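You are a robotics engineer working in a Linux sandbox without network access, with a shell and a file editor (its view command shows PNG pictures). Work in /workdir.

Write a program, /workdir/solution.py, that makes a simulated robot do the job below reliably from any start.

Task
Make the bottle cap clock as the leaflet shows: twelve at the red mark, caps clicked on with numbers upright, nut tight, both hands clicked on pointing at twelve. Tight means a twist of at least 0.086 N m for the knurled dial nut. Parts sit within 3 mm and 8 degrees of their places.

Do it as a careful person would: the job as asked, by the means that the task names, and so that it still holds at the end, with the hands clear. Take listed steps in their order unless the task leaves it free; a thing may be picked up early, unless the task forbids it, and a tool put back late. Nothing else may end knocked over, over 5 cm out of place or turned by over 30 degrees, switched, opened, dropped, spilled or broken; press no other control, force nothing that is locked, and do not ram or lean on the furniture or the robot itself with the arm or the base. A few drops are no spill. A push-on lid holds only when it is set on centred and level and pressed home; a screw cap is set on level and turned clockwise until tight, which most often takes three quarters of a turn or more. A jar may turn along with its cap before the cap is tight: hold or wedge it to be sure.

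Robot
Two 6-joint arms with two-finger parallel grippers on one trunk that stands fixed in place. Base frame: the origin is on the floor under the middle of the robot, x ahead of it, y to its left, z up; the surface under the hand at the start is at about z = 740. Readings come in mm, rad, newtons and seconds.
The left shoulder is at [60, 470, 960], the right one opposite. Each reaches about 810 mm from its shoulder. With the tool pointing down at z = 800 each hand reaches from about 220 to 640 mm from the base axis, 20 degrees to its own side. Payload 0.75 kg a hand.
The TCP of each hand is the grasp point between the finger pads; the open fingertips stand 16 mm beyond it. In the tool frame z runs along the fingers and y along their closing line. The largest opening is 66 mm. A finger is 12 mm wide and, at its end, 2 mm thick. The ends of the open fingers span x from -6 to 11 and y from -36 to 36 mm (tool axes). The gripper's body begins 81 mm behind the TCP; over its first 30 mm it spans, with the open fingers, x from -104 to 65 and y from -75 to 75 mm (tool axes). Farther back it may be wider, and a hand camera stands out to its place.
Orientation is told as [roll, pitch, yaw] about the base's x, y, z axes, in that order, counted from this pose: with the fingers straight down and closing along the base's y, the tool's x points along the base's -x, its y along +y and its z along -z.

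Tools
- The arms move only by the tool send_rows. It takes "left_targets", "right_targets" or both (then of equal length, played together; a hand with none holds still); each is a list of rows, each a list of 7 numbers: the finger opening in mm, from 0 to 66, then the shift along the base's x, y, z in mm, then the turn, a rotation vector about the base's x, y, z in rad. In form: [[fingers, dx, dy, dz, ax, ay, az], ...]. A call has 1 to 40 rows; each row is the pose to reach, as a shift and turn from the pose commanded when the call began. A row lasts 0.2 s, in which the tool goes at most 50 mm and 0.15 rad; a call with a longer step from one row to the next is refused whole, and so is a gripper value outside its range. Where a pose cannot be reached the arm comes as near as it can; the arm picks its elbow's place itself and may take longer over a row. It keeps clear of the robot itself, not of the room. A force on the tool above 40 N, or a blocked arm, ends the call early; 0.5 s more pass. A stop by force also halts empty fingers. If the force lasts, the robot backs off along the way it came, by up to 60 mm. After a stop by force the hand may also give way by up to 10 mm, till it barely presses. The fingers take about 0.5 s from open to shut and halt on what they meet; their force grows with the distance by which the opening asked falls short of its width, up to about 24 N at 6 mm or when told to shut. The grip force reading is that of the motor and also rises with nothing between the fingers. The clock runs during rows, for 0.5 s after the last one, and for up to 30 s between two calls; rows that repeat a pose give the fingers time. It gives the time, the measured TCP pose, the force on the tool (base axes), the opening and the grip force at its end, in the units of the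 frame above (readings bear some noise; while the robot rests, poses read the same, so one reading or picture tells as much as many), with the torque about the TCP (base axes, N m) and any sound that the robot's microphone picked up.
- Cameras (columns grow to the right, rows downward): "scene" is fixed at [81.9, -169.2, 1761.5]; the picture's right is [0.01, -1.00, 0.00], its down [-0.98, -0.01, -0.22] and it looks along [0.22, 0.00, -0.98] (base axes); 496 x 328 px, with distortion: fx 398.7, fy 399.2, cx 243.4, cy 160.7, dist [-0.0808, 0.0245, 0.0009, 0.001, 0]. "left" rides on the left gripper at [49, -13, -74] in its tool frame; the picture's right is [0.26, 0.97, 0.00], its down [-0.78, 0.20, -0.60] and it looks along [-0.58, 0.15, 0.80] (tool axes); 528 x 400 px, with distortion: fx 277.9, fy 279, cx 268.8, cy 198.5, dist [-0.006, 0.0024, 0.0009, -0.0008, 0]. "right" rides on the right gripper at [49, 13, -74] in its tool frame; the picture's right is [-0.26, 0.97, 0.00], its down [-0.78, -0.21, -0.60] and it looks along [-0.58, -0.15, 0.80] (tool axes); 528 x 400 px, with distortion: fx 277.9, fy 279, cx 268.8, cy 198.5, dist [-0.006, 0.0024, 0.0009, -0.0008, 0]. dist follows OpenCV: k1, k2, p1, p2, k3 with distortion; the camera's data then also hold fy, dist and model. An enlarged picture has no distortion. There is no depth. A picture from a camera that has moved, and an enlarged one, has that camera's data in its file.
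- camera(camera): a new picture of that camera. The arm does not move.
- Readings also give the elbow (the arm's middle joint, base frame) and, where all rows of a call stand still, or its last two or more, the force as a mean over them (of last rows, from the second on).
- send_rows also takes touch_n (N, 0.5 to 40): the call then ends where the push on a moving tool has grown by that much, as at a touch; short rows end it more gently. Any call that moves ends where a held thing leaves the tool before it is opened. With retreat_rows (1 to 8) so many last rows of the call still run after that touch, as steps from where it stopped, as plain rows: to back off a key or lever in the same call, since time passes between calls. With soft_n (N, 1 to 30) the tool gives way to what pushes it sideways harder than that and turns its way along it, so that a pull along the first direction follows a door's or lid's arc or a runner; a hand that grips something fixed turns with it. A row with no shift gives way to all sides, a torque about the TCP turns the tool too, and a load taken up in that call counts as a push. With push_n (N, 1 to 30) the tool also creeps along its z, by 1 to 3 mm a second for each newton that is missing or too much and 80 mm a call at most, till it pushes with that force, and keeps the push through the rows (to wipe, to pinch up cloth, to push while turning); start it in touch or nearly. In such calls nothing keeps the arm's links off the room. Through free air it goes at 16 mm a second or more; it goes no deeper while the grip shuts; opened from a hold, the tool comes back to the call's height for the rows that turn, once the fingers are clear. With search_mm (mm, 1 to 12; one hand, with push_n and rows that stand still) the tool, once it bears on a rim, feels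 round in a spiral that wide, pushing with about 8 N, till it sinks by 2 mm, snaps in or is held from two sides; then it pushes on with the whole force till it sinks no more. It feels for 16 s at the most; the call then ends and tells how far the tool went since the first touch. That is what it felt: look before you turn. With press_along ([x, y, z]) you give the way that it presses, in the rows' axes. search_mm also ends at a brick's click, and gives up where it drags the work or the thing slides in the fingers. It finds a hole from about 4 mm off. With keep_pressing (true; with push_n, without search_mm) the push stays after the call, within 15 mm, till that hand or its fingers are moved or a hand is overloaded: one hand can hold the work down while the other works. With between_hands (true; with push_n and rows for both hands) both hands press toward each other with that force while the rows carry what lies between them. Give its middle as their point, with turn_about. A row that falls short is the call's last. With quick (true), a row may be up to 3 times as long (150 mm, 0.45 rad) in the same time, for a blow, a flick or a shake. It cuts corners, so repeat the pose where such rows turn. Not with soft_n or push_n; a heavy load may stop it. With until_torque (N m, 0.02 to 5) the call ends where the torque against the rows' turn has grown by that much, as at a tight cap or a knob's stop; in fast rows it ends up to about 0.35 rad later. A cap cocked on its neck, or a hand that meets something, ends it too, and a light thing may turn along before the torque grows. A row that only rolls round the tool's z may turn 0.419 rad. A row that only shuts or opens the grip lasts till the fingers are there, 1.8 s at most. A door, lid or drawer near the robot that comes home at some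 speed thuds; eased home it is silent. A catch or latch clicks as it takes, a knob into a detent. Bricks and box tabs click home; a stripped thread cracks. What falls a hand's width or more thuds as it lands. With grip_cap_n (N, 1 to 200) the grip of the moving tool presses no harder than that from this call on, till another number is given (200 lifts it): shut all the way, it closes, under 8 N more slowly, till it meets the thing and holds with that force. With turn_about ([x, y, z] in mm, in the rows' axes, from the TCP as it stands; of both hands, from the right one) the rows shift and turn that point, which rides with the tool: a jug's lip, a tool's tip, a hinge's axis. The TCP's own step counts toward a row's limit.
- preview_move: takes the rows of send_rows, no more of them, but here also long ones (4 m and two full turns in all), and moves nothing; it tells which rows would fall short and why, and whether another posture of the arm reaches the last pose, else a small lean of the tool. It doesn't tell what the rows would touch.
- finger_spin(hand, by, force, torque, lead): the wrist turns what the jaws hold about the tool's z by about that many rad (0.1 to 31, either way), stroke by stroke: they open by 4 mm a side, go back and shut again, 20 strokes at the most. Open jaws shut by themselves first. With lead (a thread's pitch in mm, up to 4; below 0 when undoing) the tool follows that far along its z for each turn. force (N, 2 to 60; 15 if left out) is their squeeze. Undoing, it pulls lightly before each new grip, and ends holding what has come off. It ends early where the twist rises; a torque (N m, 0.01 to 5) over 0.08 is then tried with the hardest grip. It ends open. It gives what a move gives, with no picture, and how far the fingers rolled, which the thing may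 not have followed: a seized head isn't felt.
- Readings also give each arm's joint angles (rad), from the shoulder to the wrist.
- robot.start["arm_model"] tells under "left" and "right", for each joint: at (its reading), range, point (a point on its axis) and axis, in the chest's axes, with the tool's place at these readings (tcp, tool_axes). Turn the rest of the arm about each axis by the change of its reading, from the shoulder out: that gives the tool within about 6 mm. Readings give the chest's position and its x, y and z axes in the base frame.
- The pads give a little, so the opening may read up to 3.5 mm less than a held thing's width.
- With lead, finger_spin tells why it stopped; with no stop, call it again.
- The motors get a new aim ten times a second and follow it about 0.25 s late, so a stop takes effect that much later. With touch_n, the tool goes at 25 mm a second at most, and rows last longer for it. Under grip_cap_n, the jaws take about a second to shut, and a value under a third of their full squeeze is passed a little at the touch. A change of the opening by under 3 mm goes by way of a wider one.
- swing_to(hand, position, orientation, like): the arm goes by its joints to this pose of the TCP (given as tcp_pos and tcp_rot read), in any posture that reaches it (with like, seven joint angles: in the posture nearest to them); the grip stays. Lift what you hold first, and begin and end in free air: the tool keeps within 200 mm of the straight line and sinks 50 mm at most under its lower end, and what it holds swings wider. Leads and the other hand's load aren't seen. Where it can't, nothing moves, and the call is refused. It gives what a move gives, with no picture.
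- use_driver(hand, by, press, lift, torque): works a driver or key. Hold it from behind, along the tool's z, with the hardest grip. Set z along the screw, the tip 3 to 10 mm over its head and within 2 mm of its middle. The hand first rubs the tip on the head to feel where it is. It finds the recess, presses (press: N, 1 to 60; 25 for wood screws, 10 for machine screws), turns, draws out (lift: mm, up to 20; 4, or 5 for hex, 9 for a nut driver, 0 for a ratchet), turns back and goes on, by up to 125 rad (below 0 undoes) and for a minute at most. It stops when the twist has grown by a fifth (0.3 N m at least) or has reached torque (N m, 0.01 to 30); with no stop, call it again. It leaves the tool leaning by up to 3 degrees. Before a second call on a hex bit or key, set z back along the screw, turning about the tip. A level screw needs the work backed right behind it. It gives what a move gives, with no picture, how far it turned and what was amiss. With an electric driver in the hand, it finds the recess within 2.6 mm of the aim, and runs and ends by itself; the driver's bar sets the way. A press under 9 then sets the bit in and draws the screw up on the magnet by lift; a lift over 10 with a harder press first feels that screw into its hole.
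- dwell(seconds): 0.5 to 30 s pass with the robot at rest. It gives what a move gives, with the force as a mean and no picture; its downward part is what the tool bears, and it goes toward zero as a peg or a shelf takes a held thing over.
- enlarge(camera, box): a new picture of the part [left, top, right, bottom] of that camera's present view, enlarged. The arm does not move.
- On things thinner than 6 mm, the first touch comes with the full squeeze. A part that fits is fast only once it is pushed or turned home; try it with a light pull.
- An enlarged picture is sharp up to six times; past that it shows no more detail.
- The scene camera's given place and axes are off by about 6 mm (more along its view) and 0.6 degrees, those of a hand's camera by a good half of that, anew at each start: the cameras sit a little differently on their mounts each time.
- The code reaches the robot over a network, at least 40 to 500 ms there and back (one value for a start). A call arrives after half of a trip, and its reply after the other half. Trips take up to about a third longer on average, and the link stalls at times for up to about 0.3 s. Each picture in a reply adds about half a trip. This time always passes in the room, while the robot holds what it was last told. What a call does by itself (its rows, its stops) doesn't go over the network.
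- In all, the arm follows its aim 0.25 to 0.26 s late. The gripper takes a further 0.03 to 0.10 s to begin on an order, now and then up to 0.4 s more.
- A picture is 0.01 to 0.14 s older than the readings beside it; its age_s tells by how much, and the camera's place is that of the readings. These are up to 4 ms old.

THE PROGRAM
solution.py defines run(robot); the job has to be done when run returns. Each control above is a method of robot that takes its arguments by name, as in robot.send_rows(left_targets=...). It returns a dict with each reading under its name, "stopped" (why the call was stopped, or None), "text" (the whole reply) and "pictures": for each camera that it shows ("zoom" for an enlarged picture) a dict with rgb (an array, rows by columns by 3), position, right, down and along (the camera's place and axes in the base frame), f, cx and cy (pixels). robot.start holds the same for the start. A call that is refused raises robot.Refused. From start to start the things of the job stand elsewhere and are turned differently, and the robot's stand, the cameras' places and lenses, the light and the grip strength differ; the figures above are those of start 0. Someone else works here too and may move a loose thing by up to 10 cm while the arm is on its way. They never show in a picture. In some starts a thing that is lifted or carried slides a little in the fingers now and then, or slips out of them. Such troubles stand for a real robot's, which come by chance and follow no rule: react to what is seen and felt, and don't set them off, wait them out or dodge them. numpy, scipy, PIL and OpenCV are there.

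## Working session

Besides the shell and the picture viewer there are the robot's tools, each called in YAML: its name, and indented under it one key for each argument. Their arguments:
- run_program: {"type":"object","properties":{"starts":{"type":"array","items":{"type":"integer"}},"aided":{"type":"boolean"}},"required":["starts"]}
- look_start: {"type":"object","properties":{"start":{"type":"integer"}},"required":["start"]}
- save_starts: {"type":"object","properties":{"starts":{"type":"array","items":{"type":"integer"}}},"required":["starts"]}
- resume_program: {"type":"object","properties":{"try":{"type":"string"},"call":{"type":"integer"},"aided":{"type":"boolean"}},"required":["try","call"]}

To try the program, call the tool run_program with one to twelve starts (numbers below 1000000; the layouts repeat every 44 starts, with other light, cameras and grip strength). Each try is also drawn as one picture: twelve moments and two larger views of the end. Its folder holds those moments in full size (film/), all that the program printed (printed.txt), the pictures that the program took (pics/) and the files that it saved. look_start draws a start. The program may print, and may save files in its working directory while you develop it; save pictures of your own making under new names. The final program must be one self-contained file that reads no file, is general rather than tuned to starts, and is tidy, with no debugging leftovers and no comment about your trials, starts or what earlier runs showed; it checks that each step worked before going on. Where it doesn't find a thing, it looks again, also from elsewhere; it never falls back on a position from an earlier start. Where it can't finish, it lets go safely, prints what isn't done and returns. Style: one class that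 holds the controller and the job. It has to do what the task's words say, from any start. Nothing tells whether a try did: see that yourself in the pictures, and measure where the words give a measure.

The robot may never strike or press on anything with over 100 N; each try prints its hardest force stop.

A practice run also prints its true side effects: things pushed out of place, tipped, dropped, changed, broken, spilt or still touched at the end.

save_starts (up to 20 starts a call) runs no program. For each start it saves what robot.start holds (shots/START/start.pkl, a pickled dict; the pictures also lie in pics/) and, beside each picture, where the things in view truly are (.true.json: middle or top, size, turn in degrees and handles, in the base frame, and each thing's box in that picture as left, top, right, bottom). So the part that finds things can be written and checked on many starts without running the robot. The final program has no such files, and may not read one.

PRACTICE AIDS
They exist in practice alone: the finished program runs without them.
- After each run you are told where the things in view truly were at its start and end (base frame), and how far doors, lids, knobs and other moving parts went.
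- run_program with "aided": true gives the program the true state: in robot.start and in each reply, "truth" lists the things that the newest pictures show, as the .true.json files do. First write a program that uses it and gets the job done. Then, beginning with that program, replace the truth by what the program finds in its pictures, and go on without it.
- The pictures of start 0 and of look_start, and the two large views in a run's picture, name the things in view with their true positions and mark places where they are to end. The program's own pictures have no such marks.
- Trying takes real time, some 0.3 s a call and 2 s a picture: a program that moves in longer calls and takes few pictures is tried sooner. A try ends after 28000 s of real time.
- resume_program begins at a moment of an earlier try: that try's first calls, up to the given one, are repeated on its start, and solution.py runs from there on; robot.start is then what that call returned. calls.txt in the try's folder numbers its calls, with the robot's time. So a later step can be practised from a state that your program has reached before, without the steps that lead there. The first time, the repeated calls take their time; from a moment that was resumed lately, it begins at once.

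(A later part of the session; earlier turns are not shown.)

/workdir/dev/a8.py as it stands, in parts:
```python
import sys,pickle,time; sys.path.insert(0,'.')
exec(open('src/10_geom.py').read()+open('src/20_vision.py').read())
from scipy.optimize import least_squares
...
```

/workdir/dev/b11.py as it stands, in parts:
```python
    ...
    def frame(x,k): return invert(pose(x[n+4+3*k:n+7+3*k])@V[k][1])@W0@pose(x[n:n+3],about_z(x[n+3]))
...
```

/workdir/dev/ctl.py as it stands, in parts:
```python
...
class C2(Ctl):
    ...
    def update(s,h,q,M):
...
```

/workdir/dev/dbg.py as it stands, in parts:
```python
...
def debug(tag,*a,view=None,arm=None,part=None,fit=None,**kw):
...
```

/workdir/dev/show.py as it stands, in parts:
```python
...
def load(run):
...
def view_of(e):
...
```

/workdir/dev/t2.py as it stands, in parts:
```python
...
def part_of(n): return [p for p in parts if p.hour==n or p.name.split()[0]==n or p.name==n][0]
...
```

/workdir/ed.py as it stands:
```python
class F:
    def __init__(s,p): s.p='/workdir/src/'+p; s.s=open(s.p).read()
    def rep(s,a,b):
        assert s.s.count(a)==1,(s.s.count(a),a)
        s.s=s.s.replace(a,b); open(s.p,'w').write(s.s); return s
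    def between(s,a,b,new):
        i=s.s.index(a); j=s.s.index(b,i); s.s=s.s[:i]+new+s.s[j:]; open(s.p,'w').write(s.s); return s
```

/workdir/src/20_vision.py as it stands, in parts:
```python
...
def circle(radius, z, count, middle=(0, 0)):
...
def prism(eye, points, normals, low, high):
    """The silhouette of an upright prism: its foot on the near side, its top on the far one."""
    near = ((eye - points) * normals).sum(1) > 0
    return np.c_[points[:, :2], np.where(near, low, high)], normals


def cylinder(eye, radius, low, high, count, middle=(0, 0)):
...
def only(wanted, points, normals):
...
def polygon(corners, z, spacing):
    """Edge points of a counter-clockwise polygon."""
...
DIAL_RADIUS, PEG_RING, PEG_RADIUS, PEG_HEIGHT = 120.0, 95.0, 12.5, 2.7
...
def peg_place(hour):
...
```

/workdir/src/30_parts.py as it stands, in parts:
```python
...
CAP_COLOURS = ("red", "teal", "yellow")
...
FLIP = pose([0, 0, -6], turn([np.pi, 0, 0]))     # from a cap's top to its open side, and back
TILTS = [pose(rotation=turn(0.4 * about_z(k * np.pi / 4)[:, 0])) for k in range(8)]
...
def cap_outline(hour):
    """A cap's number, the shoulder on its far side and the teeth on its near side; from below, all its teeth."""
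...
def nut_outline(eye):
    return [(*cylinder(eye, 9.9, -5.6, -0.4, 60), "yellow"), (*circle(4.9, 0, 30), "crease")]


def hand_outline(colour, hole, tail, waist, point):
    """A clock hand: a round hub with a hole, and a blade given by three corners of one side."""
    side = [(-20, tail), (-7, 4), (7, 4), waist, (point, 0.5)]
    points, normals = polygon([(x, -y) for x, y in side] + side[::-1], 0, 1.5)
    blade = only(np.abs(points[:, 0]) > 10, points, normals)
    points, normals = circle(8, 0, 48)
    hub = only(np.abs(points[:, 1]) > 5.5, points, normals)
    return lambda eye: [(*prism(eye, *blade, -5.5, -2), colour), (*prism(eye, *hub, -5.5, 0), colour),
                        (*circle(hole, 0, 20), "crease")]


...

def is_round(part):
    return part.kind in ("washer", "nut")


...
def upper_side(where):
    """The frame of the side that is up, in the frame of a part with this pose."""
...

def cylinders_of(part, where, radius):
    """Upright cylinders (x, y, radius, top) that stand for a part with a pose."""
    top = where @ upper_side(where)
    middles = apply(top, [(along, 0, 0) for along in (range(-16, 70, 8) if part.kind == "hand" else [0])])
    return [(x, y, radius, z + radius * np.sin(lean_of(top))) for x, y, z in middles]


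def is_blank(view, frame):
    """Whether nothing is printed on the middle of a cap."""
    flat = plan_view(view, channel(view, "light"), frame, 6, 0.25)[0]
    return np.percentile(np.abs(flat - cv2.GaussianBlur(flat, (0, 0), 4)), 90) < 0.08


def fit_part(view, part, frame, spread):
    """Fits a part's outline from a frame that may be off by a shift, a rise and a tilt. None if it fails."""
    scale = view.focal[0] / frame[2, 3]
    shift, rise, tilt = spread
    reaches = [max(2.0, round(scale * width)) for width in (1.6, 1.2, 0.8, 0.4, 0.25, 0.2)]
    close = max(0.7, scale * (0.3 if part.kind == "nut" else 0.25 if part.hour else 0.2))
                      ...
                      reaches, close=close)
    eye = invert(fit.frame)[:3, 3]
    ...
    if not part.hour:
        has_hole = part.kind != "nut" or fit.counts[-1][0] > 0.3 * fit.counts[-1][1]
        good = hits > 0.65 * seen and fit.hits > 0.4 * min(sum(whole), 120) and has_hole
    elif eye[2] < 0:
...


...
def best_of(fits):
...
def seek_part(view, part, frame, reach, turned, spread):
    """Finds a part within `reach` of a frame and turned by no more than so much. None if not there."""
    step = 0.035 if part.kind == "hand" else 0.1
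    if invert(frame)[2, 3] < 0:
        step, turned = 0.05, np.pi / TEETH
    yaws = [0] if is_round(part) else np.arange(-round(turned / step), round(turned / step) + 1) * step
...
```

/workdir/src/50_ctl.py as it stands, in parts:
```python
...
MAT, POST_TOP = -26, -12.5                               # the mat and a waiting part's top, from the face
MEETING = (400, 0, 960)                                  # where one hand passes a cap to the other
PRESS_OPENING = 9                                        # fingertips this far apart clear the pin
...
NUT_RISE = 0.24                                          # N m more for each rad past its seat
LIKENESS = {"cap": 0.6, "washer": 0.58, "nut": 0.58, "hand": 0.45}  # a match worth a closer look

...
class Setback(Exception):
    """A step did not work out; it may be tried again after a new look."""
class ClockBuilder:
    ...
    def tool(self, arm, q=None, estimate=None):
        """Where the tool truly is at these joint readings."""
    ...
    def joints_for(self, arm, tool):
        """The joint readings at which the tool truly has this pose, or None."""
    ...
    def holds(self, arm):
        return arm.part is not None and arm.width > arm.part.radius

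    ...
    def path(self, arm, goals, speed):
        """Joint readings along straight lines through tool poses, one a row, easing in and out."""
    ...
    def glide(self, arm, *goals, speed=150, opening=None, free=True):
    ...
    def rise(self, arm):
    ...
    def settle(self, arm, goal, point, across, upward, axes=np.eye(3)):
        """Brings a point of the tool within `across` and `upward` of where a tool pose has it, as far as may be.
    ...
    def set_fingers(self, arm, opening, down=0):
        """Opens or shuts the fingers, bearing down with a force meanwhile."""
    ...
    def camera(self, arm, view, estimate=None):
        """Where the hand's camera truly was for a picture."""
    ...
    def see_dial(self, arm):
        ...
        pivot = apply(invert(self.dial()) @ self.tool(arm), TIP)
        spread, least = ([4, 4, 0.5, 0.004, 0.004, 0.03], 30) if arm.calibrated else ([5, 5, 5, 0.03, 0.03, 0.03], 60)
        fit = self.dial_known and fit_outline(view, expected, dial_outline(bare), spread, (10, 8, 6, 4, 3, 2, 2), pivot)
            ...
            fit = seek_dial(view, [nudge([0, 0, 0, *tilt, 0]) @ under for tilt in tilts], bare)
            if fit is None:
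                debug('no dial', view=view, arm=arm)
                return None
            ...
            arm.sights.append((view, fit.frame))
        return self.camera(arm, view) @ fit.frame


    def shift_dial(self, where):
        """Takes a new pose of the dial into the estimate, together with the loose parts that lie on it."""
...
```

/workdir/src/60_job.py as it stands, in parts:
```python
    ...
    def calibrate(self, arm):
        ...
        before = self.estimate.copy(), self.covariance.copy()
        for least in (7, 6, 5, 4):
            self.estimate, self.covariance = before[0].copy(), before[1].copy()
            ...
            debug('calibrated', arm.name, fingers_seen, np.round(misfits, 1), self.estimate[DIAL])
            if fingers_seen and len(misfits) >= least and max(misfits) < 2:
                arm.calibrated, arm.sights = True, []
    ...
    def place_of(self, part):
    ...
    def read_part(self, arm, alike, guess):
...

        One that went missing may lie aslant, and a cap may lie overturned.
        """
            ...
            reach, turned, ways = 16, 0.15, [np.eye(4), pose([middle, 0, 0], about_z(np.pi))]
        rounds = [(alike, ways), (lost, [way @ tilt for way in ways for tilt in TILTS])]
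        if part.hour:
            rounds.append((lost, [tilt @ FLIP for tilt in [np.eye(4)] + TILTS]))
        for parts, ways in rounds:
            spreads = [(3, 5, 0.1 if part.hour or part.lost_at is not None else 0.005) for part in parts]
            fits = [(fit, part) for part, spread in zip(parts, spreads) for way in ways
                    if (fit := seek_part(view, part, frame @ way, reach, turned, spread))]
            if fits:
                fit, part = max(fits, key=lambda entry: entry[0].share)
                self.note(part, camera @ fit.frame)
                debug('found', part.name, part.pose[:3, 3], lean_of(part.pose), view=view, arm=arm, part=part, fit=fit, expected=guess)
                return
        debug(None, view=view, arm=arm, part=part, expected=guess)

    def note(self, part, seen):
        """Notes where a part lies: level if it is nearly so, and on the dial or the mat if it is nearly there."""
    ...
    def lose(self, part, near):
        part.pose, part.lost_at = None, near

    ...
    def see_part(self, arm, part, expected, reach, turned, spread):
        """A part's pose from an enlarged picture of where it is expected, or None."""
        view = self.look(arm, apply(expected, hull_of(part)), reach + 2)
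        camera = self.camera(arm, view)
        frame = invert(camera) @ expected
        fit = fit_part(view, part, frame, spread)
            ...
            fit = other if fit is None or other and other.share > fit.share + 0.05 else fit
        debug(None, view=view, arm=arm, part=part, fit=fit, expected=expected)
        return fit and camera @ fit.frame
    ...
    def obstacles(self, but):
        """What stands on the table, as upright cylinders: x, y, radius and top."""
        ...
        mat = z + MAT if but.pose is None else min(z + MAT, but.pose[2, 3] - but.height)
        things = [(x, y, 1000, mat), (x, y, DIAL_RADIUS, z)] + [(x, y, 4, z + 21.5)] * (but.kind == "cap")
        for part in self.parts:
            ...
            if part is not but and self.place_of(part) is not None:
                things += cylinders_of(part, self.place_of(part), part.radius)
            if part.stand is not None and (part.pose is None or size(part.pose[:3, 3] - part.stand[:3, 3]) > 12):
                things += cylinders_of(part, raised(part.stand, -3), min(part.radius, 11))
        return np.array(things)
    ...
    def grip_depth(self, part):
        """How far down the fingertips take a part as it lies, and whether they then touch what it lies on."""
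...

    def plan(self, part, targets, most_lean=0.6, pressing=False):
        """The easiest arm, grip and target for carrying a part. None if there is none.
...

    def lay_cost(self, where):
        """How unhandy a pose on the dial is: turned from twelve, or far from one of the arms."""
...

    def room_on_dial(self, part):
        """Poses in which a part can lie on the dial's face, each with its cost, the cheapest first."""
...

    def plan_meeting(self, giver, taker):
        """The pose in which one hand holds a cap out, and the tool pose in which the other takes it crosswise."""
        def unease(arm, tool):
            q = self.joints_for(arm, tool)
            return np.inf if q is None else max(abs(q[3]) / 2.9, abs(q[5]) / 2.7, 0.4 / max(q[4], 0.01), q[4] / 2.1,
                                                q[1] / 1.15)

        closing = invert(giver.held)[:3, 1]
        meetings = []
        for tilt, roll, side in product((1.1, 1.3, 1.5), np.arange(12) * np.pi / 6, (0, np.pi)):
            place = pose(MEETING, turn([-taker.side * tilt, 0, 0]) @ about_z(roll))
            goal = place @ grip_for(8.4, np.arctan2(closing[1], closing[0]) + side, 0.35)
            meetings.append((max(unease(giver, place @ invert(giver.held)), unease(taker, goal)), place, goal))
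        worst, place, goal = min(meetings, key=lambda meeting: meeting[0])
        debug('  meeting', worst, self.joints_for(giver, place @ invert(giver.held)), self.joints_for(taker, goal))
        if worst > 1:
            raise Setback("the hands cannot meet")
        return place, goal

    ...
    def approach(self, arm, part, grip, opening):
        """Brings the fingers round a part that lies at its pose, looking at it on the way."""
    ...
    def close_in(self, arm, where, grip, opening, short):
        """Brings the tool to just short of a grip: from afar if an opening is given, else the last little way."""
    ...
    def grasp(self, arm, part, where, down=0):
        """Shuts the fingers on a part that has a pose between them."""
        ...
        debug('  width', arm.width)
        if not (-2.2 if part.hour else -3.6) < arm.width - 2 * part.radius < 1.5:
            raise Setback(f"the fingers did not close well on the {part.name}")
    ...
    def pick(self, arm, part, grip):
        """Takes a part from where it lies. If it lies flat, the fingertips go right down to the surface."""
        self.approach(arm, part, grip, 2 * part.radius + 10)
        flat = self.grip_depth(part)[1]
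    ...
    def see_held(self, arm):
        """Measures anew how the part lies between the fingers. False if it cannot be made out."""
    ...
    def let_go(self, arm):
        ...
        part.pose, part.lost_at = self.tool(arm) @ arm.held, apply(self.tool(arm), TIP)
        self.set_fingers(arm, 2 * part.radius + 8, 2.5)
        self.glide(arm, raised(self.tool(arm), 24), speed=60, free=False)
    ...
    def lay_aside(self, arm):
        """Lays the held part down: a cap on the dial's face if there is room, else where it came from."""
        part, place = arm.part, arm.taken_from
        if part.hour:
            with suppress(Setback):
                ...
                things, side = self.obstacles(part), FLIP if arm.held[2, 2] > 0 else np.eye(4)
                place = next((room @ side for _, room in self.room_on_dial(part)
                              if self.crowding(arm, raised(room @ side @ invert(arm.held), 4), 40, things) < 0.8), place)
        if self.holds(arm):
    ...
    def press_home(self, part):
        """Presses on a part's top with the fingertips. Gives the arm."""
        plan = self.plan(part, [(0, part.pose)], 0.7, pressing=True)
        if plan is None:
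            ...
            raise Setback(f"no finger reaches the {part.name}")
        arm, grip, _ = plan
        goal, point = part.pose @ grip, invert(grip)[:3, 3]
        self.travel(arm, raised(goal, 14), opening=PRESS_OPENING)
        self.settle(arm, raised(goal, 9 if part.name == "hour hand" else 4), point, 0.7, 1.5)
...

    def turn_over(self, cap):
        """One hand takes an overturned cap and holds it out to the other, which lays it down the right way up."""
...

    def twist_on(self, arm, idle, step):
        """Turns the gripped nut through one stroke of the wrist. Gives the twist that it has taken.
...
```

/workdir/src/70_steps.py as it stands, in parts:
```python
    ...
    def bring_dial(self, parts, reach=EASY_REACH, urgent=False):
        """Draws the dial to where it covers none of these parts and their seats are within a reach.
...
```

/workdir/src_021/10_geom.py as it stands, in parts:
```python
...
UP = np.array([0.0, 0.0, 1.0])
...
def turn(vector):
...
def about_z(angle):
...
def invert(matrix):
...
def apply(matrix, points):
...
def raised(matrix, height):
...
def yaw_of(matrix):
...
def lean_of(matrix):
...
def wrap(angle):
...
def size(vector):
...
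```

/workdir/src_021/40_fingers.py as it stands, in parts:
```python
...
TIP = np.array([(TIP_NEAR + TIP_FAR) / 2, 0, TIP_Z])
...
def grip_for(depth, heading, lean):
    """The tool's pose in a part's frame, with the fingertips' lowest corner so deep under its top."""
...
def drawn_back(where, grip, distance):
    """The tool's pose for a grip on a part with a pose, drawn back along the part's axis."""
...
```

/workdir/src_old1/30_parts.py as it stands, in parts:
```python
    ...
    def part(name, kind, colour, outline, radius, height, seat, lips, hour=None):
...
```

```bash
cd /workdir && cp -r src src_022 && python3 - <<'EOF'
from ed import F
f=F('20_vision.py')
f.rep('''    """The silhouette of an upright prism: its foot on the near side, its top on the far one."""
    near = ((eye - points) * normals).sum(1) > 0
    return np.c_[points[:, :2], np.where(near, low, high)], normals''','''    """The silhouette of an upright prism: seen from above, its foot on the near side and its top on the far one."""
    near = ((eye - points) * normals).sum(1) > 0
    return np.c_[points[:, :2], np.where(near == (eye[2] > 0), low, high)], normals''')
f=F('30_parts.py')
f.rep('''    return [(*cylinder(eye, 9.9, -5.6, -0.4, 60), "yellow"), (*circle(4.9, 0, 30), "crease")]''',
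'''    return [(*cylinder(eye, 9.9, -5.6, -0.4, 60), "yellow"), (*circle(4.9, -6 * (eye[2] < 0), 30), "crease")]''')
f.rep('''                        (*circle(hole, 0, 20), "crease")]''','''                        (*circle(hole, -5.5 * (eye[2] < 0), 20), "crease")]''')
f.rep('''    if invert(frame)[2, 3] < 0:
        step, turned''','''    if part.hour and invert(frame)[2, 3] < 0:
        step, turned''')
EOF
./mk.sh dev/dbg.py; rm -f trace.txt; cat > dev/t19.py <<'EOF'
# upright or overturned hand
import sys; sys.path.insert(0,'/workdir/dev')
from show import *
import glob
ims=[]
for run in sys.argv[1:]:
  for e in load(run):
    if 'hand' in str(e.get('name')) and e.get('expected') is not None and (e.get('F') is not None or e['tag']=='part'):
        p=part_of(e['name']); v=view_of(e); F=e['F'] if e.get('F') is not None else invert(e['C'])@e['expected']
        out=[]
        for way in (np.eye(4),FLIP):
            best=best_of([fit_part(v,p,F@way,(2,2,.1)),seek_part(v,p,F@way,4,.1,(2,2,.1))])
            out.append(best)
        if any(out): print(run,e['n'],e['tag'],p.name,f'{F[2,3]:.0f}',*[(f'{o.share:.2f} {o.counts} l{lean_of(e["C"]@o.frame):.2f}' if o else None) for o in out],'<<<<' if (out[1] and (not out[0] or out[1].share>out[0].share)) else '',sep=' | ')
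EOF
python3 dev/t19.py 022_start195 022_start178 022_start182 022_start213
```

```text
022_start195 | 81 | found | hour hand | 181 | 0.93 [(79, 80), (26, 26), (12, 20)] l0.02 | 0.66 [(79, 80), (1, 26), (3, 20)] l3.13 | 
022_start195 | 84 | found | minute hand | 197 | 0.94 [(105, 108), (22, 26), (17, 20)] l0.01 | 0.88 [(103, 108), (15, 26), (18, 20)] l3.11 | 
022_start195 | 490 | part | hour hand | 111 | 0.83 [(68, 80), (22, 26), (14, 20)] l0.01 | 0.76 [(62, 80), (22, 26), (12, 20)] l3.10 | 
022_start195 | 494 | part | hour hand | 95 | 0.82 [(64, 80), (23, 26), (16, 20)] l0.00 | 0.84 [(74, 80), (18, 26), (14, 20)] l3.04 | <<<<
022_start195 | 508 | found | hour hand | 162 | 0.95 [(59, 59), (2, 5), (0, 0)] l0.10 | 1.00 [(59, 59), (5, 5), (0, 0)] l3.07 | <<<<
022_start195 | 510 | part | hour hand | 115 | 0.74 [(57, 80), (19, 26), (17, 20)] l0.03 | 0.84 [(70, 80), (20, 26), (16, 20)] l3.11 | <<<<
022_start195 | 514 | part | hour hand | 94 | None | 0.71 [(62, 80), (10, 26), (18, 20)] l3.10 | <<<<
022_start195 | 531 | found | hour hand | 170 | 0.75 [(67, 80), (11, 26), (16, 20)] l0.12 | 0.77 [(68, 80), (14, 26), (15, 20)] l3.04 | <<<<
022_start195 | 569 | part | minute hand | 113 | 0.97 [(107, 108), (22, 26), (20, 20)] l0.02 | 0.90 [(99, 108), (22, 26), (17, 20)] l3.07 | 
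022_start195 | 572 | part | minute hand | 92 | 0.88 [(93, 108), (23, 26), (19, 20)] l0.01 | 0.86 [(97, 108), (20, 26), (15, 20)] l3.04 | 
022_start195 | 585 | found | minute hand | 187 | 0.93 [(102, 107), (20, 26), (20, 20)] l0.01 | 0.68 [(102, 107), (0, 26), (2, 20)] l3.13 | 
022_start195 | 587 | part | minute hand | 113 | 0.89 [(103, 108), (17, 26), (17, 20)] l0.03 | 0.79 [(96, 108), (12, 26), (14, 20)] l3.11 | 
022_start195 | 590 | part | minute hand | 93 | 0.85 [(96, 108), (15, 26), (20, 20)] l0.01 | 0.80 [(82, 108), (22, 26), (19, 20)] l3.11 | 
022_start195 | 604 | found | minute hand | 194 | 0.72 [(95, 108), (3, 26), (13, 20)] l0.18 | 0.94 [(103, 108), (24, 26), (17, 20)] l3.10 | <<<<
022_start178 | 80 | found | minute hand | 195 | 0.99 [(55, 55), (25, 26), (20, 20)] l0.02 | None | 
022_start178 | 87 | found | hour hand | 179 | 0.91 [(78, 80), (26, 26), (11, 20)] l0.01 | None | 
022_start178 | 504 | part | hour hand | 117 | 0.82 [(68, 80), (23, 26), (12, 20)] l0.01 | 0.75 [(75, 80), (14, 26), (5, 20)] l3.02 | 
022_start178 | 509 | part | hour hand | 97 | 0.87 [(72, 80), (22, 26), (15, 20)] l0.01 | 0.79 [(66, 80), (17, 26), (16, 20)] l3.05 | 
022_start178 | 524 | found | hour hand | 191 | 0.96 [(78, 80), (26, 26), (17, 20)] l0.02 | None | 
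022_start178 | 526 | part | hour hand | 115 | 0.95 [(70, 73), (23, 26), (20, 20)] l0.02 | None | 
022_start178 | 530 | part | hour hand | 96 | 0.78 [(56, 74), (17, 26), (20, 20)] l0.03 | 0.57 [(65, 74), (3, 26), (1, 20)] l3.12 | 
022_start178 | 546 | found | hour hand | 174 | 0.77 [(72, 80), (11, 26), (14, 20)] l0.05 | 0.84 [(80, 80), (11, 26), (15, 20)] l3.09 | <<<<
022_start178 | 584 | part | minute hand | 115 | 0.97 [(108, 108), (22, 26), (20, 20)] l0.02 | 0.84 [(97, 108), (14, 26), (19, 20)] l3.14 | 
022_start178 | 588 | part | minute hand | 96 | 0.86 [(88, 108), (24, 26), (20, 20)] l0.01 | 0.82 [(98, 108), (17, 26), (11, 20)] l3.04 | 
022_start178 | 601 | found | minute hand | 195 | 0.71 [(72, 108), (17, 26), (20, 20)] l0.01 | None | 
022_start182 | 86 | found | hour hand | 186 | 0.92 [(78, 80), (26, 26), (12, 20)] l0.02 | None | 
022_start182 | 89 | found | minute hand | 195 | 0.94 [(106, 108), (24, 26), (15, 20)] l0.02 | 0.93 [(106, 108), (17, 26), (20, 20)] l3.10 | 
022_start182 | 547 | part | hour hand | 120 | 0.83 [(69, 80), (23, 26), (12, 20)] l0.01 | 0.78 [(77, 80), (15, 26), (6, 20)] l3.04 | 
022_start182 | 551 | part | hour hand | 100 | 0.80 [(62, 80), (23, 26), (16, 20)] l0.00 | 0.83 [(76, 80), (16, 26), (12, 20)] l3.03 | <<<<
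022_start182 | 565 | found | hour hand | 166 | 0.78 [(64, 80), (20, 26), (14, 20)] l0.03 | 0.83 [(76, 80), (15, 26), (14, 20)] l3.02 | <<<<
022_start182 | 567 | part | hour hand | 117 | 0.80 [(63, 80), (24, 26), (14, 20)] l0.01 | 0.84 [(67, 80), (23, 26), (16, 20)] l3.10 | <<<<
022_start182 | 570 | part | hour hand | 99 | 0.85 [(65, 80), (23, 26), (19, 20)] l0.02 | 0.75 [(57, 80), (22, 26), (15, 20)] l3.10 | 
022_start182 | 586 | found | hour hand | 169 | 0.79 [(64, 80), (20, 26), (15, 20)] l0.04 | None | 
022_start182 | 588 | part | hour hand | 117 | 0.77 [(60, 80), (24, 26), (13, 20)] l0.00 | 0.83 [(73, 80), (23, 26), (9, 20)] l3.07 | <<<<
022_start182 | 591 | part | hour hand | 99 | 0.83 [(64, 80), (22, 26), (19, 20)] l0.02 | 0.76 [(60, 80), (21, 26), (15, 20)] l3.10 | 
022_start182 | 598 | part | hour hand | 99 | 0.85 [(66, 74), (5, 8), (16, 20)] l0.01 | 0.82 [(68, 74), (4, 7), (11, 20)] l3.11 | 
022_start182 | 601 | part | hour hand | 99 | 0.82 [(64, 75), (3, 8), (17, 20)] l0.01 | 0.75 [(62, 75), (4, 7), (10, 20)] l3.11 | 
022_start182 | 620 | part | hour hand | 118 | 0.82 [(72, 80), (18, 26), (13, 20)] l0.06 | 0.78 [(78, 80), (13, 26), (7, 20)] l3.02 | 
022_start182 | 622 | part | minute hand | 120 | 0.95 [(107, 108), (20, 26), (20, 20)] l0.02 | 0.90 [(100, 108), (21, 26), (17, 20)] l3.07 | 
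022_start182 | 627 | part | minute hand | 98 | 0.86 [(91, 108), (22, 26), (20, 20)] l0.01 | 0.84 [(94, 108), (18, 26), (18, 20)] l3.05 | 
022_start182 | 643 | found | minute hand | 187 | 0.68 [(85, 108), (8, 26), (12, 20)] l0.35 | 0.73 [(91, 108), (15, 26), (7, 20)] l2.75 | <<<<
022_start213 | 88 | found | hour hand | 178 | 0.94 [(78, 80), (26, 26), (14, 20)] l0.01 | None | 
022_start213 | 91 | found | minute hand | 187 | 0.94 [(106, 108), (22, 26), (17, 20)] l0.03 | 0.90 [(105, 108), (16, 26), (18, 20)] l3.11 | 
022_start213 | 643 | part | hour hand | 106 | 0.85 [(67, 80), (23, 26), (17, 20)] l0.02 | 0.77 [(58, 80), (23, 26), (16, 20)] l3.11 | 
022_start213 | 646 | part | hour hand | 89 | 0.93 [(77, 80), (25, 26), (15, 20)] l0.01 | 0.74 [(55, 80), (23, 26), (15, 20)] l3.10 | 
022_start213 | 703 | found | hour hand | 293 | 0.73 [(79, 80), (13, 26), (0, 20)] l0.56 | None | 
022_start213 | 744 | part | minute hand | 105 | 0.94 [(101, 108), (24, 26), (20, 20)] l0.02 | 0.82 [(83, 108), (24, 26), (20, 20)] l3.11 | 
022_start213 | 750 | part | minute hand | 90 | 0.84 [(84, 108), (25, 26), (20, 20)] l0.01 | 0.77 [(94, 108), (15, 26), (9, 20)] l3.00 | 
022_start213 | 761 | found | minute hand | 167 | 0.95 [(105, 108), (21, 26), (20, 20)] l0.02 | 0.94 [(108, 108), (16, 26), (20, 20)] l3.11 | 
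022_start213 | 763 | part | minute hand | 98 | 0.87 [(89, 108), (25, 26), (20, 20)] l0.01 | 0.88 [(94, 108), (24, 26), (18, 20)] l3.07 | <<<<
022_start213 | 773 | part | minute hand | 90 | 0.84 [(84, 108), (25, 26), (20, 20)] l0.01 | 0.75 [(94, 108), (15, 26), (7, 20)] l3.00 | 
022_start213 | 784 | found | minute hand | 166 | 0.92 [(104, 108), (19, 26), (18, 20)] l0.01 | 0.94 [(108, 108), (19, 26), (18, 20)] l3.12 | <<<<
022_start213 | 786 | part | minute hand | 112 | 0.91 [(66, 67), (19, 26), (18, 20)] l0.03 | 0.80 [(67, 69), (10, 26), (15, 20)] l3.06 | 
022_start213 | 791 | part | minute hand | 90 | 0.81 [(58, 65), (14, 26), (18, 20)] l0.04 | 0.69 [(61, 65), (8, 26), (8, 20)] l3.01 | 
022_start213 | 806 | part | minute hand | 90 | 0.77 [(55, 65), (4, 7), (12, 20)] l0.08 | 0.78 [(58, 67), (7, 9), (10, 20)] l3.08 | <<<<
022_start213 | 815 | part | minute hand | 90 | 0.74 [(51, 63), (6, 7), (10, 20)] l0.08 | 0.72 [(52, 66), (10, 10), (7, 20)] l3.13 | 
022_start213 | 836 | part | minute hand | 89 | 0.89 [(52, 59), (25, 26), (16, 20)] l0.21 | 0.88 [(50, 58), (26, 26), (16, 20)] l3.00 | 
022_start213 | 847 | part | minute hand | 110 | 0.94 [(108, 108), (26, 26), (11, 20)] l0.00 | 0.90 [(106, 108), (24, 26), (9, 20)] l3.12 | 
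```

```bash
cd /workdir && python3 - <<'EOF'
from ed import F
f=F('30_parts.py')
f.between('def hand_outline(', 'def is_round(', '''def hand_outline(colour, hole, side):
    """A clock hand: a round hub with a hole, and a blade given by the corners of one side."""
    points, normals = polygon([(x, -y) for x, y in side] + side[::-1], 0, 1.5)
    blade = only(np.abs(points[:, 0]) > 10, points, normals)
    points, normals = circle(8, 0, 48)
    hub = only(np.abs(points[:, 1]) > 5.5, points, normals)
    return lambda eye: [(*prism(eye, *blade, -5.5, -2), colour), (*prism(eye, *hub, -5.5, 0), colour),
                        (*circle(hole, -5.5 * (eye[2] < 0), 20), "crease")]


def new_part(name, kind, radius, height, depth, seat, heights, colour=None, outline=None, hour=None):
    """`depth` is how far down the fingertips take it and `seat` its place in the dial's frame.

    `heights` over the seat tell where it first meets its peg or the shaft, where it is surely on,
    and how far it is lowered before it is pressed or let go. Along its x axis it covers `spine`
    and has `widths` where it can be gripped. `pose` is where it lies, if known, `stand` where it
    waited at first, and `lost_at` where it was when it went missing.
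    """
    return SimpleNamespace(
        name=name, kind=kind, radius=radius, height=height, depth=depth, seat=pose(seat), heights=heights,
        colour=colour, outline=outline, hour=hour, spine=[0], widths={0: 2 * radius},
        pose=None, stand=None, lost_at=None, fell=False, presses=0, clicked=False, done=False)


def new_hand(name, level, colour, hole, tail, waist, point):
    side = [(-20, tail), (-7, 4), (7, 4), waist, (point, 0.5)]
    hand = new_part(name, "hand", 8, 5.5, 4.8, level * UP, (27 - level, 4.5, 2), colour,
                    hand_outline(colour, hole, side))
    hand.spine = [0, -8, -15, *np.arange(8, point, 8)]
    hand.widths.update({x: 2 * np.interp(x, *zip(*side)) for x in (-15, *range(15, waist[0] + 2, 8))})
    return hand


def make_parts():
    """The parts in the leaflet's order."""
    caps = [new_part(f"cap {hour}", "cap", 15.7, 6, 7.4, peg_place(hour) + 5.7 * UP, (3, 5, 2.8),
                     CAP_COLOURS[hour % 3], cap_outline(hour), hour) for hour in [12, *range(1, 12)]]
    return caps + [new_part("washer", "washer", 8, 1.5, 4, 1.5 * UP, (21.5, 8, 5), "yellow", washer_outline),
                   new_part("nut", "nut", 10, 6, 5.6, 7.5 * UP, (20, 11, 7), "yellow", nut_outline),
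                   new_hand("hour hand", 15, "dark", 2.8, 5.2, (32, 7.3), 51.8),
                   new_hand("minute hand", 21, "blue", 1.9, 5.4, (46, 5.7), 73.8)]


''')
f.between('def cylinders_of(', 'def is_blank(', '''def cylinders_of(part, where, radius):
    """Upright cylinders (x, y, radius, top) that stand for a part with a pose."""
    top = where @ upper_side(where)
    middles = apply(top, [(along, 0, 0) for along in part.spine])
    return np.array([(x, y, radius, z + radius * np.sin(lean_of(top))) for x, y, z in middles])


def gaps_between(these, those):
    """The level distances from each of some upright cylinders to each of others."""
    return np.linalg.norm(these[:, None, :2] - those[:, :2], axis=2) - these[:, 2:3] - those[:, 2]


def width_at(part, grip):
    """How wide a part is where a tool pose in its frame grips it."""
    return part.widths[min(part.widths, key=lambda along: abs(along - apply(grip, TIP)[0]))]


''')
f.rep('''        has_hole = part.kind != "nut" or fit.counts[-1][0] > 0.3 * fit.counts[-1][1]''',
'''        has_hole = part.kind == "washer" or fit.counts[-1][0] >= 0.25 * fit.counts[-1][1]''')

f=F('50_ctl.py')
f.rep('''        return arm.part is not None and arm.width > arm.part.radius''',
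'''        return arm.part is not None and arm.width > width_at(arm.part, invert(arm.held)) / 2''')
f.rep('''else ([5, 5, 5, 0.03, 0.03, 0.03], 60)''','''else ([5, 5, 5, 0.03, 0.03, 0.03], 100)''')
f.rep('''            if fit is None:
                debug('no dial\'''','''            if fit is None or fit.hits < least:
                debug('no dial\'''')
f.rep('''        return self.camera(arm, view) @ fit.frame


''','''        return self.camera(arm, view) @ fit.frame

''')
f.rep('''LIKENESS =''','''PLAYS = (9, 4.5)                                         # the fingers open so much wider than a part
TIME_LIMIT = 4500                                        # s, after which no further step is begun
LIKENESS =''')

f=F('60_job.py')
f.rep('''            if fingers_seen and len(misfits) >= least and max(misfits) < 2:''',
'''            if fingers_seen and len(misfits) >= least and sorted(misfits)[-2] < 2:''')
f.rep('''        for least in (7, 6, 5, 4):''','''        for least in (6, 5, 4, 3):''')
f.rep('''        One that went missing may lie aslant, and a cap may lie overturned.''','''        One that went missing may lie aslant or overturned.''')
f.between('''        rounds = [(alike, ways)''','''        debug(None, view=view, arm=arm, part=part, expected=guess)''','''        rounds = [(alike, ways), (lost, [way @ tilt for way in ways for tilt in TILTS])]
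        if not is_round(part):
            rounds.append((lost, [way @ tilt @ FLIP for way in ways for tilt in [np.eye(4)] + TILTS]))
        for parts, ways in rounds:
            spreads = [(3, 5, 0.1 if part.hour or part.lost_at is not None else 0.005) for part in parts]
            fits = [(fit, part) for part, spread in zip(parts, spreads) for way in ways
                    if (fit := seek_part(view, part, frame @ way, reach, turned, spread))
                    and MAT - 10 < (camera @ fit.frame)[2, 3] - self.dial()[2, 3] < 35]
            if fits:
                fit, part = max(fits, key=lambda entry: entry[0].share)
                self.note(part, camera @ fit.frame)
                debug('found', part.name, part.pose[:3, 3], lean_of(part.pose), view=view, arm=arm, part=part, fit=fit, expected=guess)
                return
''')
f.rep('''        part.pose, part.lost_at = None, near''','''        part.pose, part.lost_at, part.fell = None, near, True''')
f.rep('''        """A part's pose from an enlarged picture of where it is expected, or None."""''',
'''        """A part's pose from an enlarged picture of where it is expected, or None.

        The two sides of a clock hand look nearly alike; one that has fallen may show the other.
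        """''')
f.rep('''        debug(None, view=view, arm=arm, part=part, fit=fit, expected=expected)''',
'''        if part.kind == "hand" and part.fell and expected is part.pose:
            other = seek_part(view, part, frame @ FLIP, reach + 3, turned, (2, 2, 0.1))
            debug('  sides', fit and fit.share, other and other.share)
            fit = other if fit is None or other and other.share > fit.share + 0.09 else fit
        debug(None, view=view, arm=arm, part=part, fit=fit, expected=expected)''')
f.rep('''        things = [(x, y, 1000, mat), (x, y, DIAL_RADIUS, z)] + [(x, y, 4, z + 21.5)] * (but.kind == "cap")''',
'''        things = [(x, y, 1000, mat), (x, y, DIAL_RADIUS, z), (x, y, 4, z + 9), (x, y, 1.7, z + 21.5)]''')
f.rep('''things += cylinders_of(part, self.place_of(part), part.radius)''','''things.extend(cylinders_of(part, self.place_of(part), part.radius))''')
f.rep('''                things += cylinders_of(part, raised(part.stand, -3), min(part.radius, 11))''','''                things.extend(stand_of(part))''')
f.between('''    def plan(self''','''    def lay_cost''','''    def fit_fingers(self, arm, part, grip, things):
        """The crowding and the opening of the fingers round a part as it lies. Less play counts as harder."""
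        for play in PLAYS:
            opening = width_at(part, grip) + play
            crowding = self.crowding(arm, part.pose @ grip, opening, things)
            if crowding < 1:
                return crowding + (play < PLAYS[0]), opening
        return np.inf, opening

    def grips(self, part, most_lean, anywhere):
        """The ways to take a part as it lies, each with a cost. Only with `anywhere` also by a clock hand's blade."""
        side, depth = upper_side(part.pose), self.grip_depth(part)[0]
        ways = [(0, 0, heading) for heading in np.arange(24) * np.pi / 12]
        if part.kind == "hand":
            ways = [(2 * abs(skew), 0, end + skew) for end in (0, np.pi) for skew in np.arange(-3, 4) * 0.15]
            ways += [(0.5 + 0.01 * abs(along - 25), along, end)
                     for end in (0, np.pi) for along in part.widths if along and anywhere]
        depths = [depth] + [depth - 1.7] * int(depth > 4.2 and lean_of(part.pose @ side) > 0.05)
        return [(cost + 1.5 * abs(lean) + 0.4 * (depth - deep), heading,
                 side @ pose([along, 0, 0]) @ grip_for(deep, heading, lean))
                for lean in LEANS if lean <= most_lean for cost, along, heading in ways for deep in depths]

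    def plan(self, part, targets, most_lean=0.6, anywhere=False):
        """The easiest arm, grip and target for carrying a part. None if there is none.

        `targets` are pairs of a cost and a pose, the cheapest first.
        """
        things, yaw, best = self.obstacles(part), yaw_of(part.pose @ upper_side(part.pose)), (np.inf, None)
        for (base, heading, grip), arm in product(self.grips(part, most_lean, anywhere), self.arms):
            base += 0.05 * abs(wrap(yaw + heading + 0.5 * arm.side))
            if base + targets[0][0] >= best[0]:
                continue
            at_pick, opening = self.fit_fingers(arm, part, grip, things)
            for cost, target in targets:
                if base + cost + at_pick >= best[0]:
                    break
                there = self.crowding(arm, raised(target @ grip, part.heights[-1]), width_at(part, grip) + PLAYS[0], things)
                if there < 1 and base + cost + max(at_pick, there) < best[0]:
                    best = base + cost + max(at_pick, there), (arm, grip, target)
        return best[1]

    def plan_press(self, part):
        """The easiest arm and tool pose for pressing on a part's top. None if there is none."""
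        things, presses = self.obstacles(part), []
        for lean, arm, heading in product(LEANS[:-1], self.arms, np.arange(24) * np.pi / 12):
            goal = part.pose @ grip_for(0, heading, lean)
            crowding = self.crowding(arm, goal, PRESS_OPENING, things)
            if crowding < 1:
                roll = wrap(yaw_of(part.pose) + heading + 0.5 * arm.side)
                presses.append((crowding + 1.5 * abs(lean) + 0.05 * abs(roll), (arm, goal)))
        return min(presses, key=lambda press: press[0], default=(0, None))[1]

''')
f.between('''    def room_on_dial''','''    def plan_meeting''','''    def has_room(self, part, where, things):
        """Whether a pose lies flat on the dial's face, with room for the fingers round the part's middle."""
        dial, body = self.dial(), cylinders_of(part, where, part.radius)
        gaps = gaps_between(body, things[things[:, 3] > dial[2, 3] + 1]).min(1)
        return (abs(body[0, 3] - dial[2, 3] - part.height) < 2 and size(body[0, :2] - dial[:2, 3]) < PEG_RING
                and gaps[0] > 13 and gaps.min() > 3)

    def room_on_dial(self, part):
        """Poses in which a part can lie on the dial's face, each with its cost, the cheapest first."""
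        things = self.obstacles(part)
        places = [self.dial() @ pose(peg_place(hour) * 0.48 + part.height * UP, about_z(angle))
                  for hour in range(2, 11) for angle in (0, 0.4, -0.4, 0.8, -0.8, 1.3, -1.3, 2, -2, np.pi)]
        return sorted(((self.lay_cost(place), place) for place in places if self.has_room(part, place, things)),
                      key=lambda entry: entry[0])

''')
f.between('''    def plan_meeting''','''        worst, place, goal = min(meetings''','''    def plan_meeting(self, giver, taker):
        """The pose in which one hand holds a part out, and the other's grip: crosswise, or at a blade's far end."""
        def unease(arm, tool):
            q = self.joints_for(arm, tool)
            return np.inf if q is None else max(abs(q[3]) / 2.9, abs(q[5]) / 2.7, 0.4 / max(q[4], 0.01), q[4] / 2.1,
                                                q[1] / 1.15)

        part, first = giver.part, invert(giver.held)
        along = max(part.widths, key=lambda along: abs(along - apply(first, TIP)[0]))
        heading = np.arctan2(first[1, 1], first[0, 1]) if along == 0 else 0
        meetings = []
        for tilt, roll, side in product((1.1, 1.3, 1.5), np.arange(12) * np.pi / 6, (0, np.pi)):
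            place = pose(MEETING, turn([-taker.side * tilt, 0, 0]) @ about_z(roll))
            grip = pose([along, 0, 0]) @ grip_for(8.4, heading + side, 0.35)
            meetings.append((max(unease(giver, place @ first), unease(taker, place @ grip)), place, grip))
''')
f.rep('''        worst, place, goal = min(meetings''','''        worst, place, grip = min(meetings''')
f.rep('''self.joints_for(taker, goal))
        if worst > 1:
            raise Setback("the hands cannot meet")
        return place, goal''','''self.joints_for(taker, place @ grip))
        if worst > 1:
            raise Setback("the hands cannot meet")
        return place, grip''')
f.rep('''arm.width - 2 * part.radius < 1.5:''','''arm.width - width_at(part, invert(held)) < 1.5:''')
f.rep('''        self.approach(arm, part, grip, 2 * part.radius + 10)''','''        self.approach(arm, part, grip, self.fit_fingers(arm, part, grip, self.obstacles(part))[1] + 0.5)''')
f.rep('''        self.set_fingers(arm, 2 * part.radius + 8, 2.5)''','''        self.set_fingers(arm, width_at(part, invert(arm.held)) + 8, 2.5)''')
f.rep('''        """Lays the held part down: a cap on the dial's face if there is room, else where it came from."""
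        part, place = arm.part, arm.taken_from
        if part.hour:''','''        """Lays the held part back where it came from, but a cap or what has fallen rather on the dial's face."""
        part, place = arm.part, arm.taken_from
        if part.hour or part.fell:''')
f.rep('''                place = next((room @ side for _, room in self.room_on_dial(part)
                              if self.crowding(arm, raised(room @ side @ invert(arm.held), 4), 40, things) < 0.8), place)''',
'''                grip = side @ invert(arm.held)
                place = next((room @ side for _, room in self.room_on_dial(part)
                              if self.crowding(arm, raised(room @ grip, 4), arm.width + 10, things) < 0.8), place)''')
f.rep('''        plan = self.plan(part, [(0, part.pose)], 0.7, pressing=True)''','''        plan = self.plan_press(part)''')
f.rep('''        arm, grip, _ = plan
        goal, point = part.pose @ grip, invert(grip)[:3, 3]
''','''        arm, goal = plan
        point = apply(invert(goal), part.pose[:3, 3])
''')
f.between('''    def turn_over(''','''    def twist_on''','''    def turn_over(self, part):
        """One hand takes an overturned part and holds it out to the other, which lays it down the right way up."""
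        plan = self.plan(part, [(0, raised(part.pose, 30))], anywhere=True)
        if plan is None:
            self.bring_dial([part], urgent=True)
            raise Setback(f"no hand can take the overturned {part.name}")
        giver, grip, _ = plan
        taker = next(arm for arm in self.arms if arm is not giver)
        debug('turn over', part.name, giver.name)
        self.pick(giver, part, grip)
        self.rise(giver)
        self.see_held(giver)
        where, grip = self.plan_meeting(giver, taker)
        self.glide(giver, raised(self.tool(giver), 70), where @ invert(giver.held))
        self.settle(giver, where @ invert(giver.held), TIP, 3, 3)
        taker.parked, where = False, self.tool(giver) @ giver.held
        self.glide(taker, drawn_back(where, grip, 110), opening=56)
        for back, reach, spread in ((50, 20, (3, 6, 0.06)), (22, 8, (2, 3, 0.04)), (0, 3, (2, 1, 0.02))):
            if back:
                self.glide(taker, drawn_back(where, grip, back), speed=80)
            else:
                self.close_in(taker, where, grip, width_at(part, grip) + (11 if part.hour else 18), 0)
            seen = self.see_part(taker, part, where, reach, np.pi if part.hour and back == 50 else 0.3, spread)
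            debug('  off', seen is not None and (self.tool(giver) @ giver.held)[:3, 3] - seen[:3, 3])
            if seen is not None:
                grip = pose(rotation=about_z(-yaw_of(invert(where) @ seen) * (part.kind != "hand"))) @ grip
                where = seen
        self.close_in(taker, where, grip, None, 0)
        self.grasp(taker, part, where)
        taker.taken_from, giver.part = giver.taken_from @ FLIP, None
        self.back_off(giver)
        self.lay_aside(taker)

    def back_off(self, arm):
        """Opens an empty hand and draws it out from whatever is between its fingers."""
        self.set_fingers(arm, max(arm.width + 10, 30))
        if size(self.tool(arm)[:3, 3] - MEETING) < 75:
            self.glide(arm, self.tool(arm) @ pose(-70 * UP), speed=60)
        self.rise(arm)

''')
f=F('50_ctl.py')
f.rep('''PLAYS = (9, 4.5) ''','''LEANS = (0, 0.15, -0.15, 0.3, -0.3, 0.4, 0.5, 0.6, 0.7, 0.8)
PLAYS = (9, 4.5) ''')
EOF
grep -n "pressing" src/*.py; cat shots/0/pics/000_right.true.json | head -c 1500; python3 - <<'EOF'
import json,glob
names=set()
for f in glob.glob('/workdir/shots/*/pics/*.true.json'):
    for t in json.load(open(f))['things']: names.add(t['name'])
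print(names)
EOF
```

```text
src/60_job.py:239:        """The easiest arm and tool pose for pressing on a part's top. None if there is none."""
{"time_s": 0.0, "things": [{"name": "clock dial", "centre": [376.0, -126.0, 773.0], "size": [240.0, 240.0, 48.0], "yaw": -89.0, "tilt": 0, "foot_top_z": [749.0, 796.0], "box": [485, -5, 537, 36]}, {"name": "brass washer", "centre": [353.0, 179.0, 758.0], "size": [16.0, 16.0, 2.0], "yaw": 91.0, "tilt": 0, "foot_top_z": [757.0, 759.0]}, {"name": "number one cap", "centre": [373.0, -298.0, 760.0], "size": [32.0, 32.0, 6.0], "yaw": -69.0, "tilt": 0, "foot_top_z": [757.0, 763.0]}, {"name": "number two cap", "centre": [440.0, 47.0, 760.0], "size": [32.0, 32.0, 6.0], "yaw": -124.0, "tilt": 0, "foot_top_z": [757.0, 763.0]}, {"name": "number three cap", "centre": [374.0, -363.0, 760.0], "size": [32.0, 32.0, 6.0], "yaw": -81.0, "tilt": 0, "foot_top_z": [757.0, 763.0]}, {"name": "number four cap", "centre": [300.0, 46.0, 760.0], "size": [32.0, 32.0, 6.0], "yaw": -34.0, "tilt": 0, "foot_top_z": [757.0, 763.0]}, {"name": "number five cap", "centre": [439.0, 112.0, 760.0], "size": [32.0, 32.0, 6.0], "yaw": -104.0, "tilt": 0, "foot_top_z": [757.0, 763.0]}, {"name": "number six cap", "centre": [443.0, -297.0, 760.0], "size": [32.0, 32.0, 6.0], "yaw": -59.0, "tilt": 0, "foot_top_z": [757.0, 763.0], "box": [387, 4, 421, 42]}, {"name": "number seven cap", "centre": [299.0, 111.0, 760.0], "size": [32.0, 32.0, 6.0], "yaw": -149.0, "tilt": 0, "foot_top_z": [757.0, 763.0]}, {"name": "number eight cap", "centre": [444.0, -362.0, 760.0], "size": [32.0, 32.0, 6.0], "yaw": -77.0, "tilt": 0, "foot_top_z{'number nine cap', 'number one cap', 'number six cap', 'number two cap', 'minute hand', 'knurled dial nut', 'number seven cap', 'brass washer', 'number three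 cap', 'number eight cap', 'number four cap', 'number twelve cap', 'number eleven cap', 'number ten cap', 'clock dial', 'hour hand', 'number five cap'}
```

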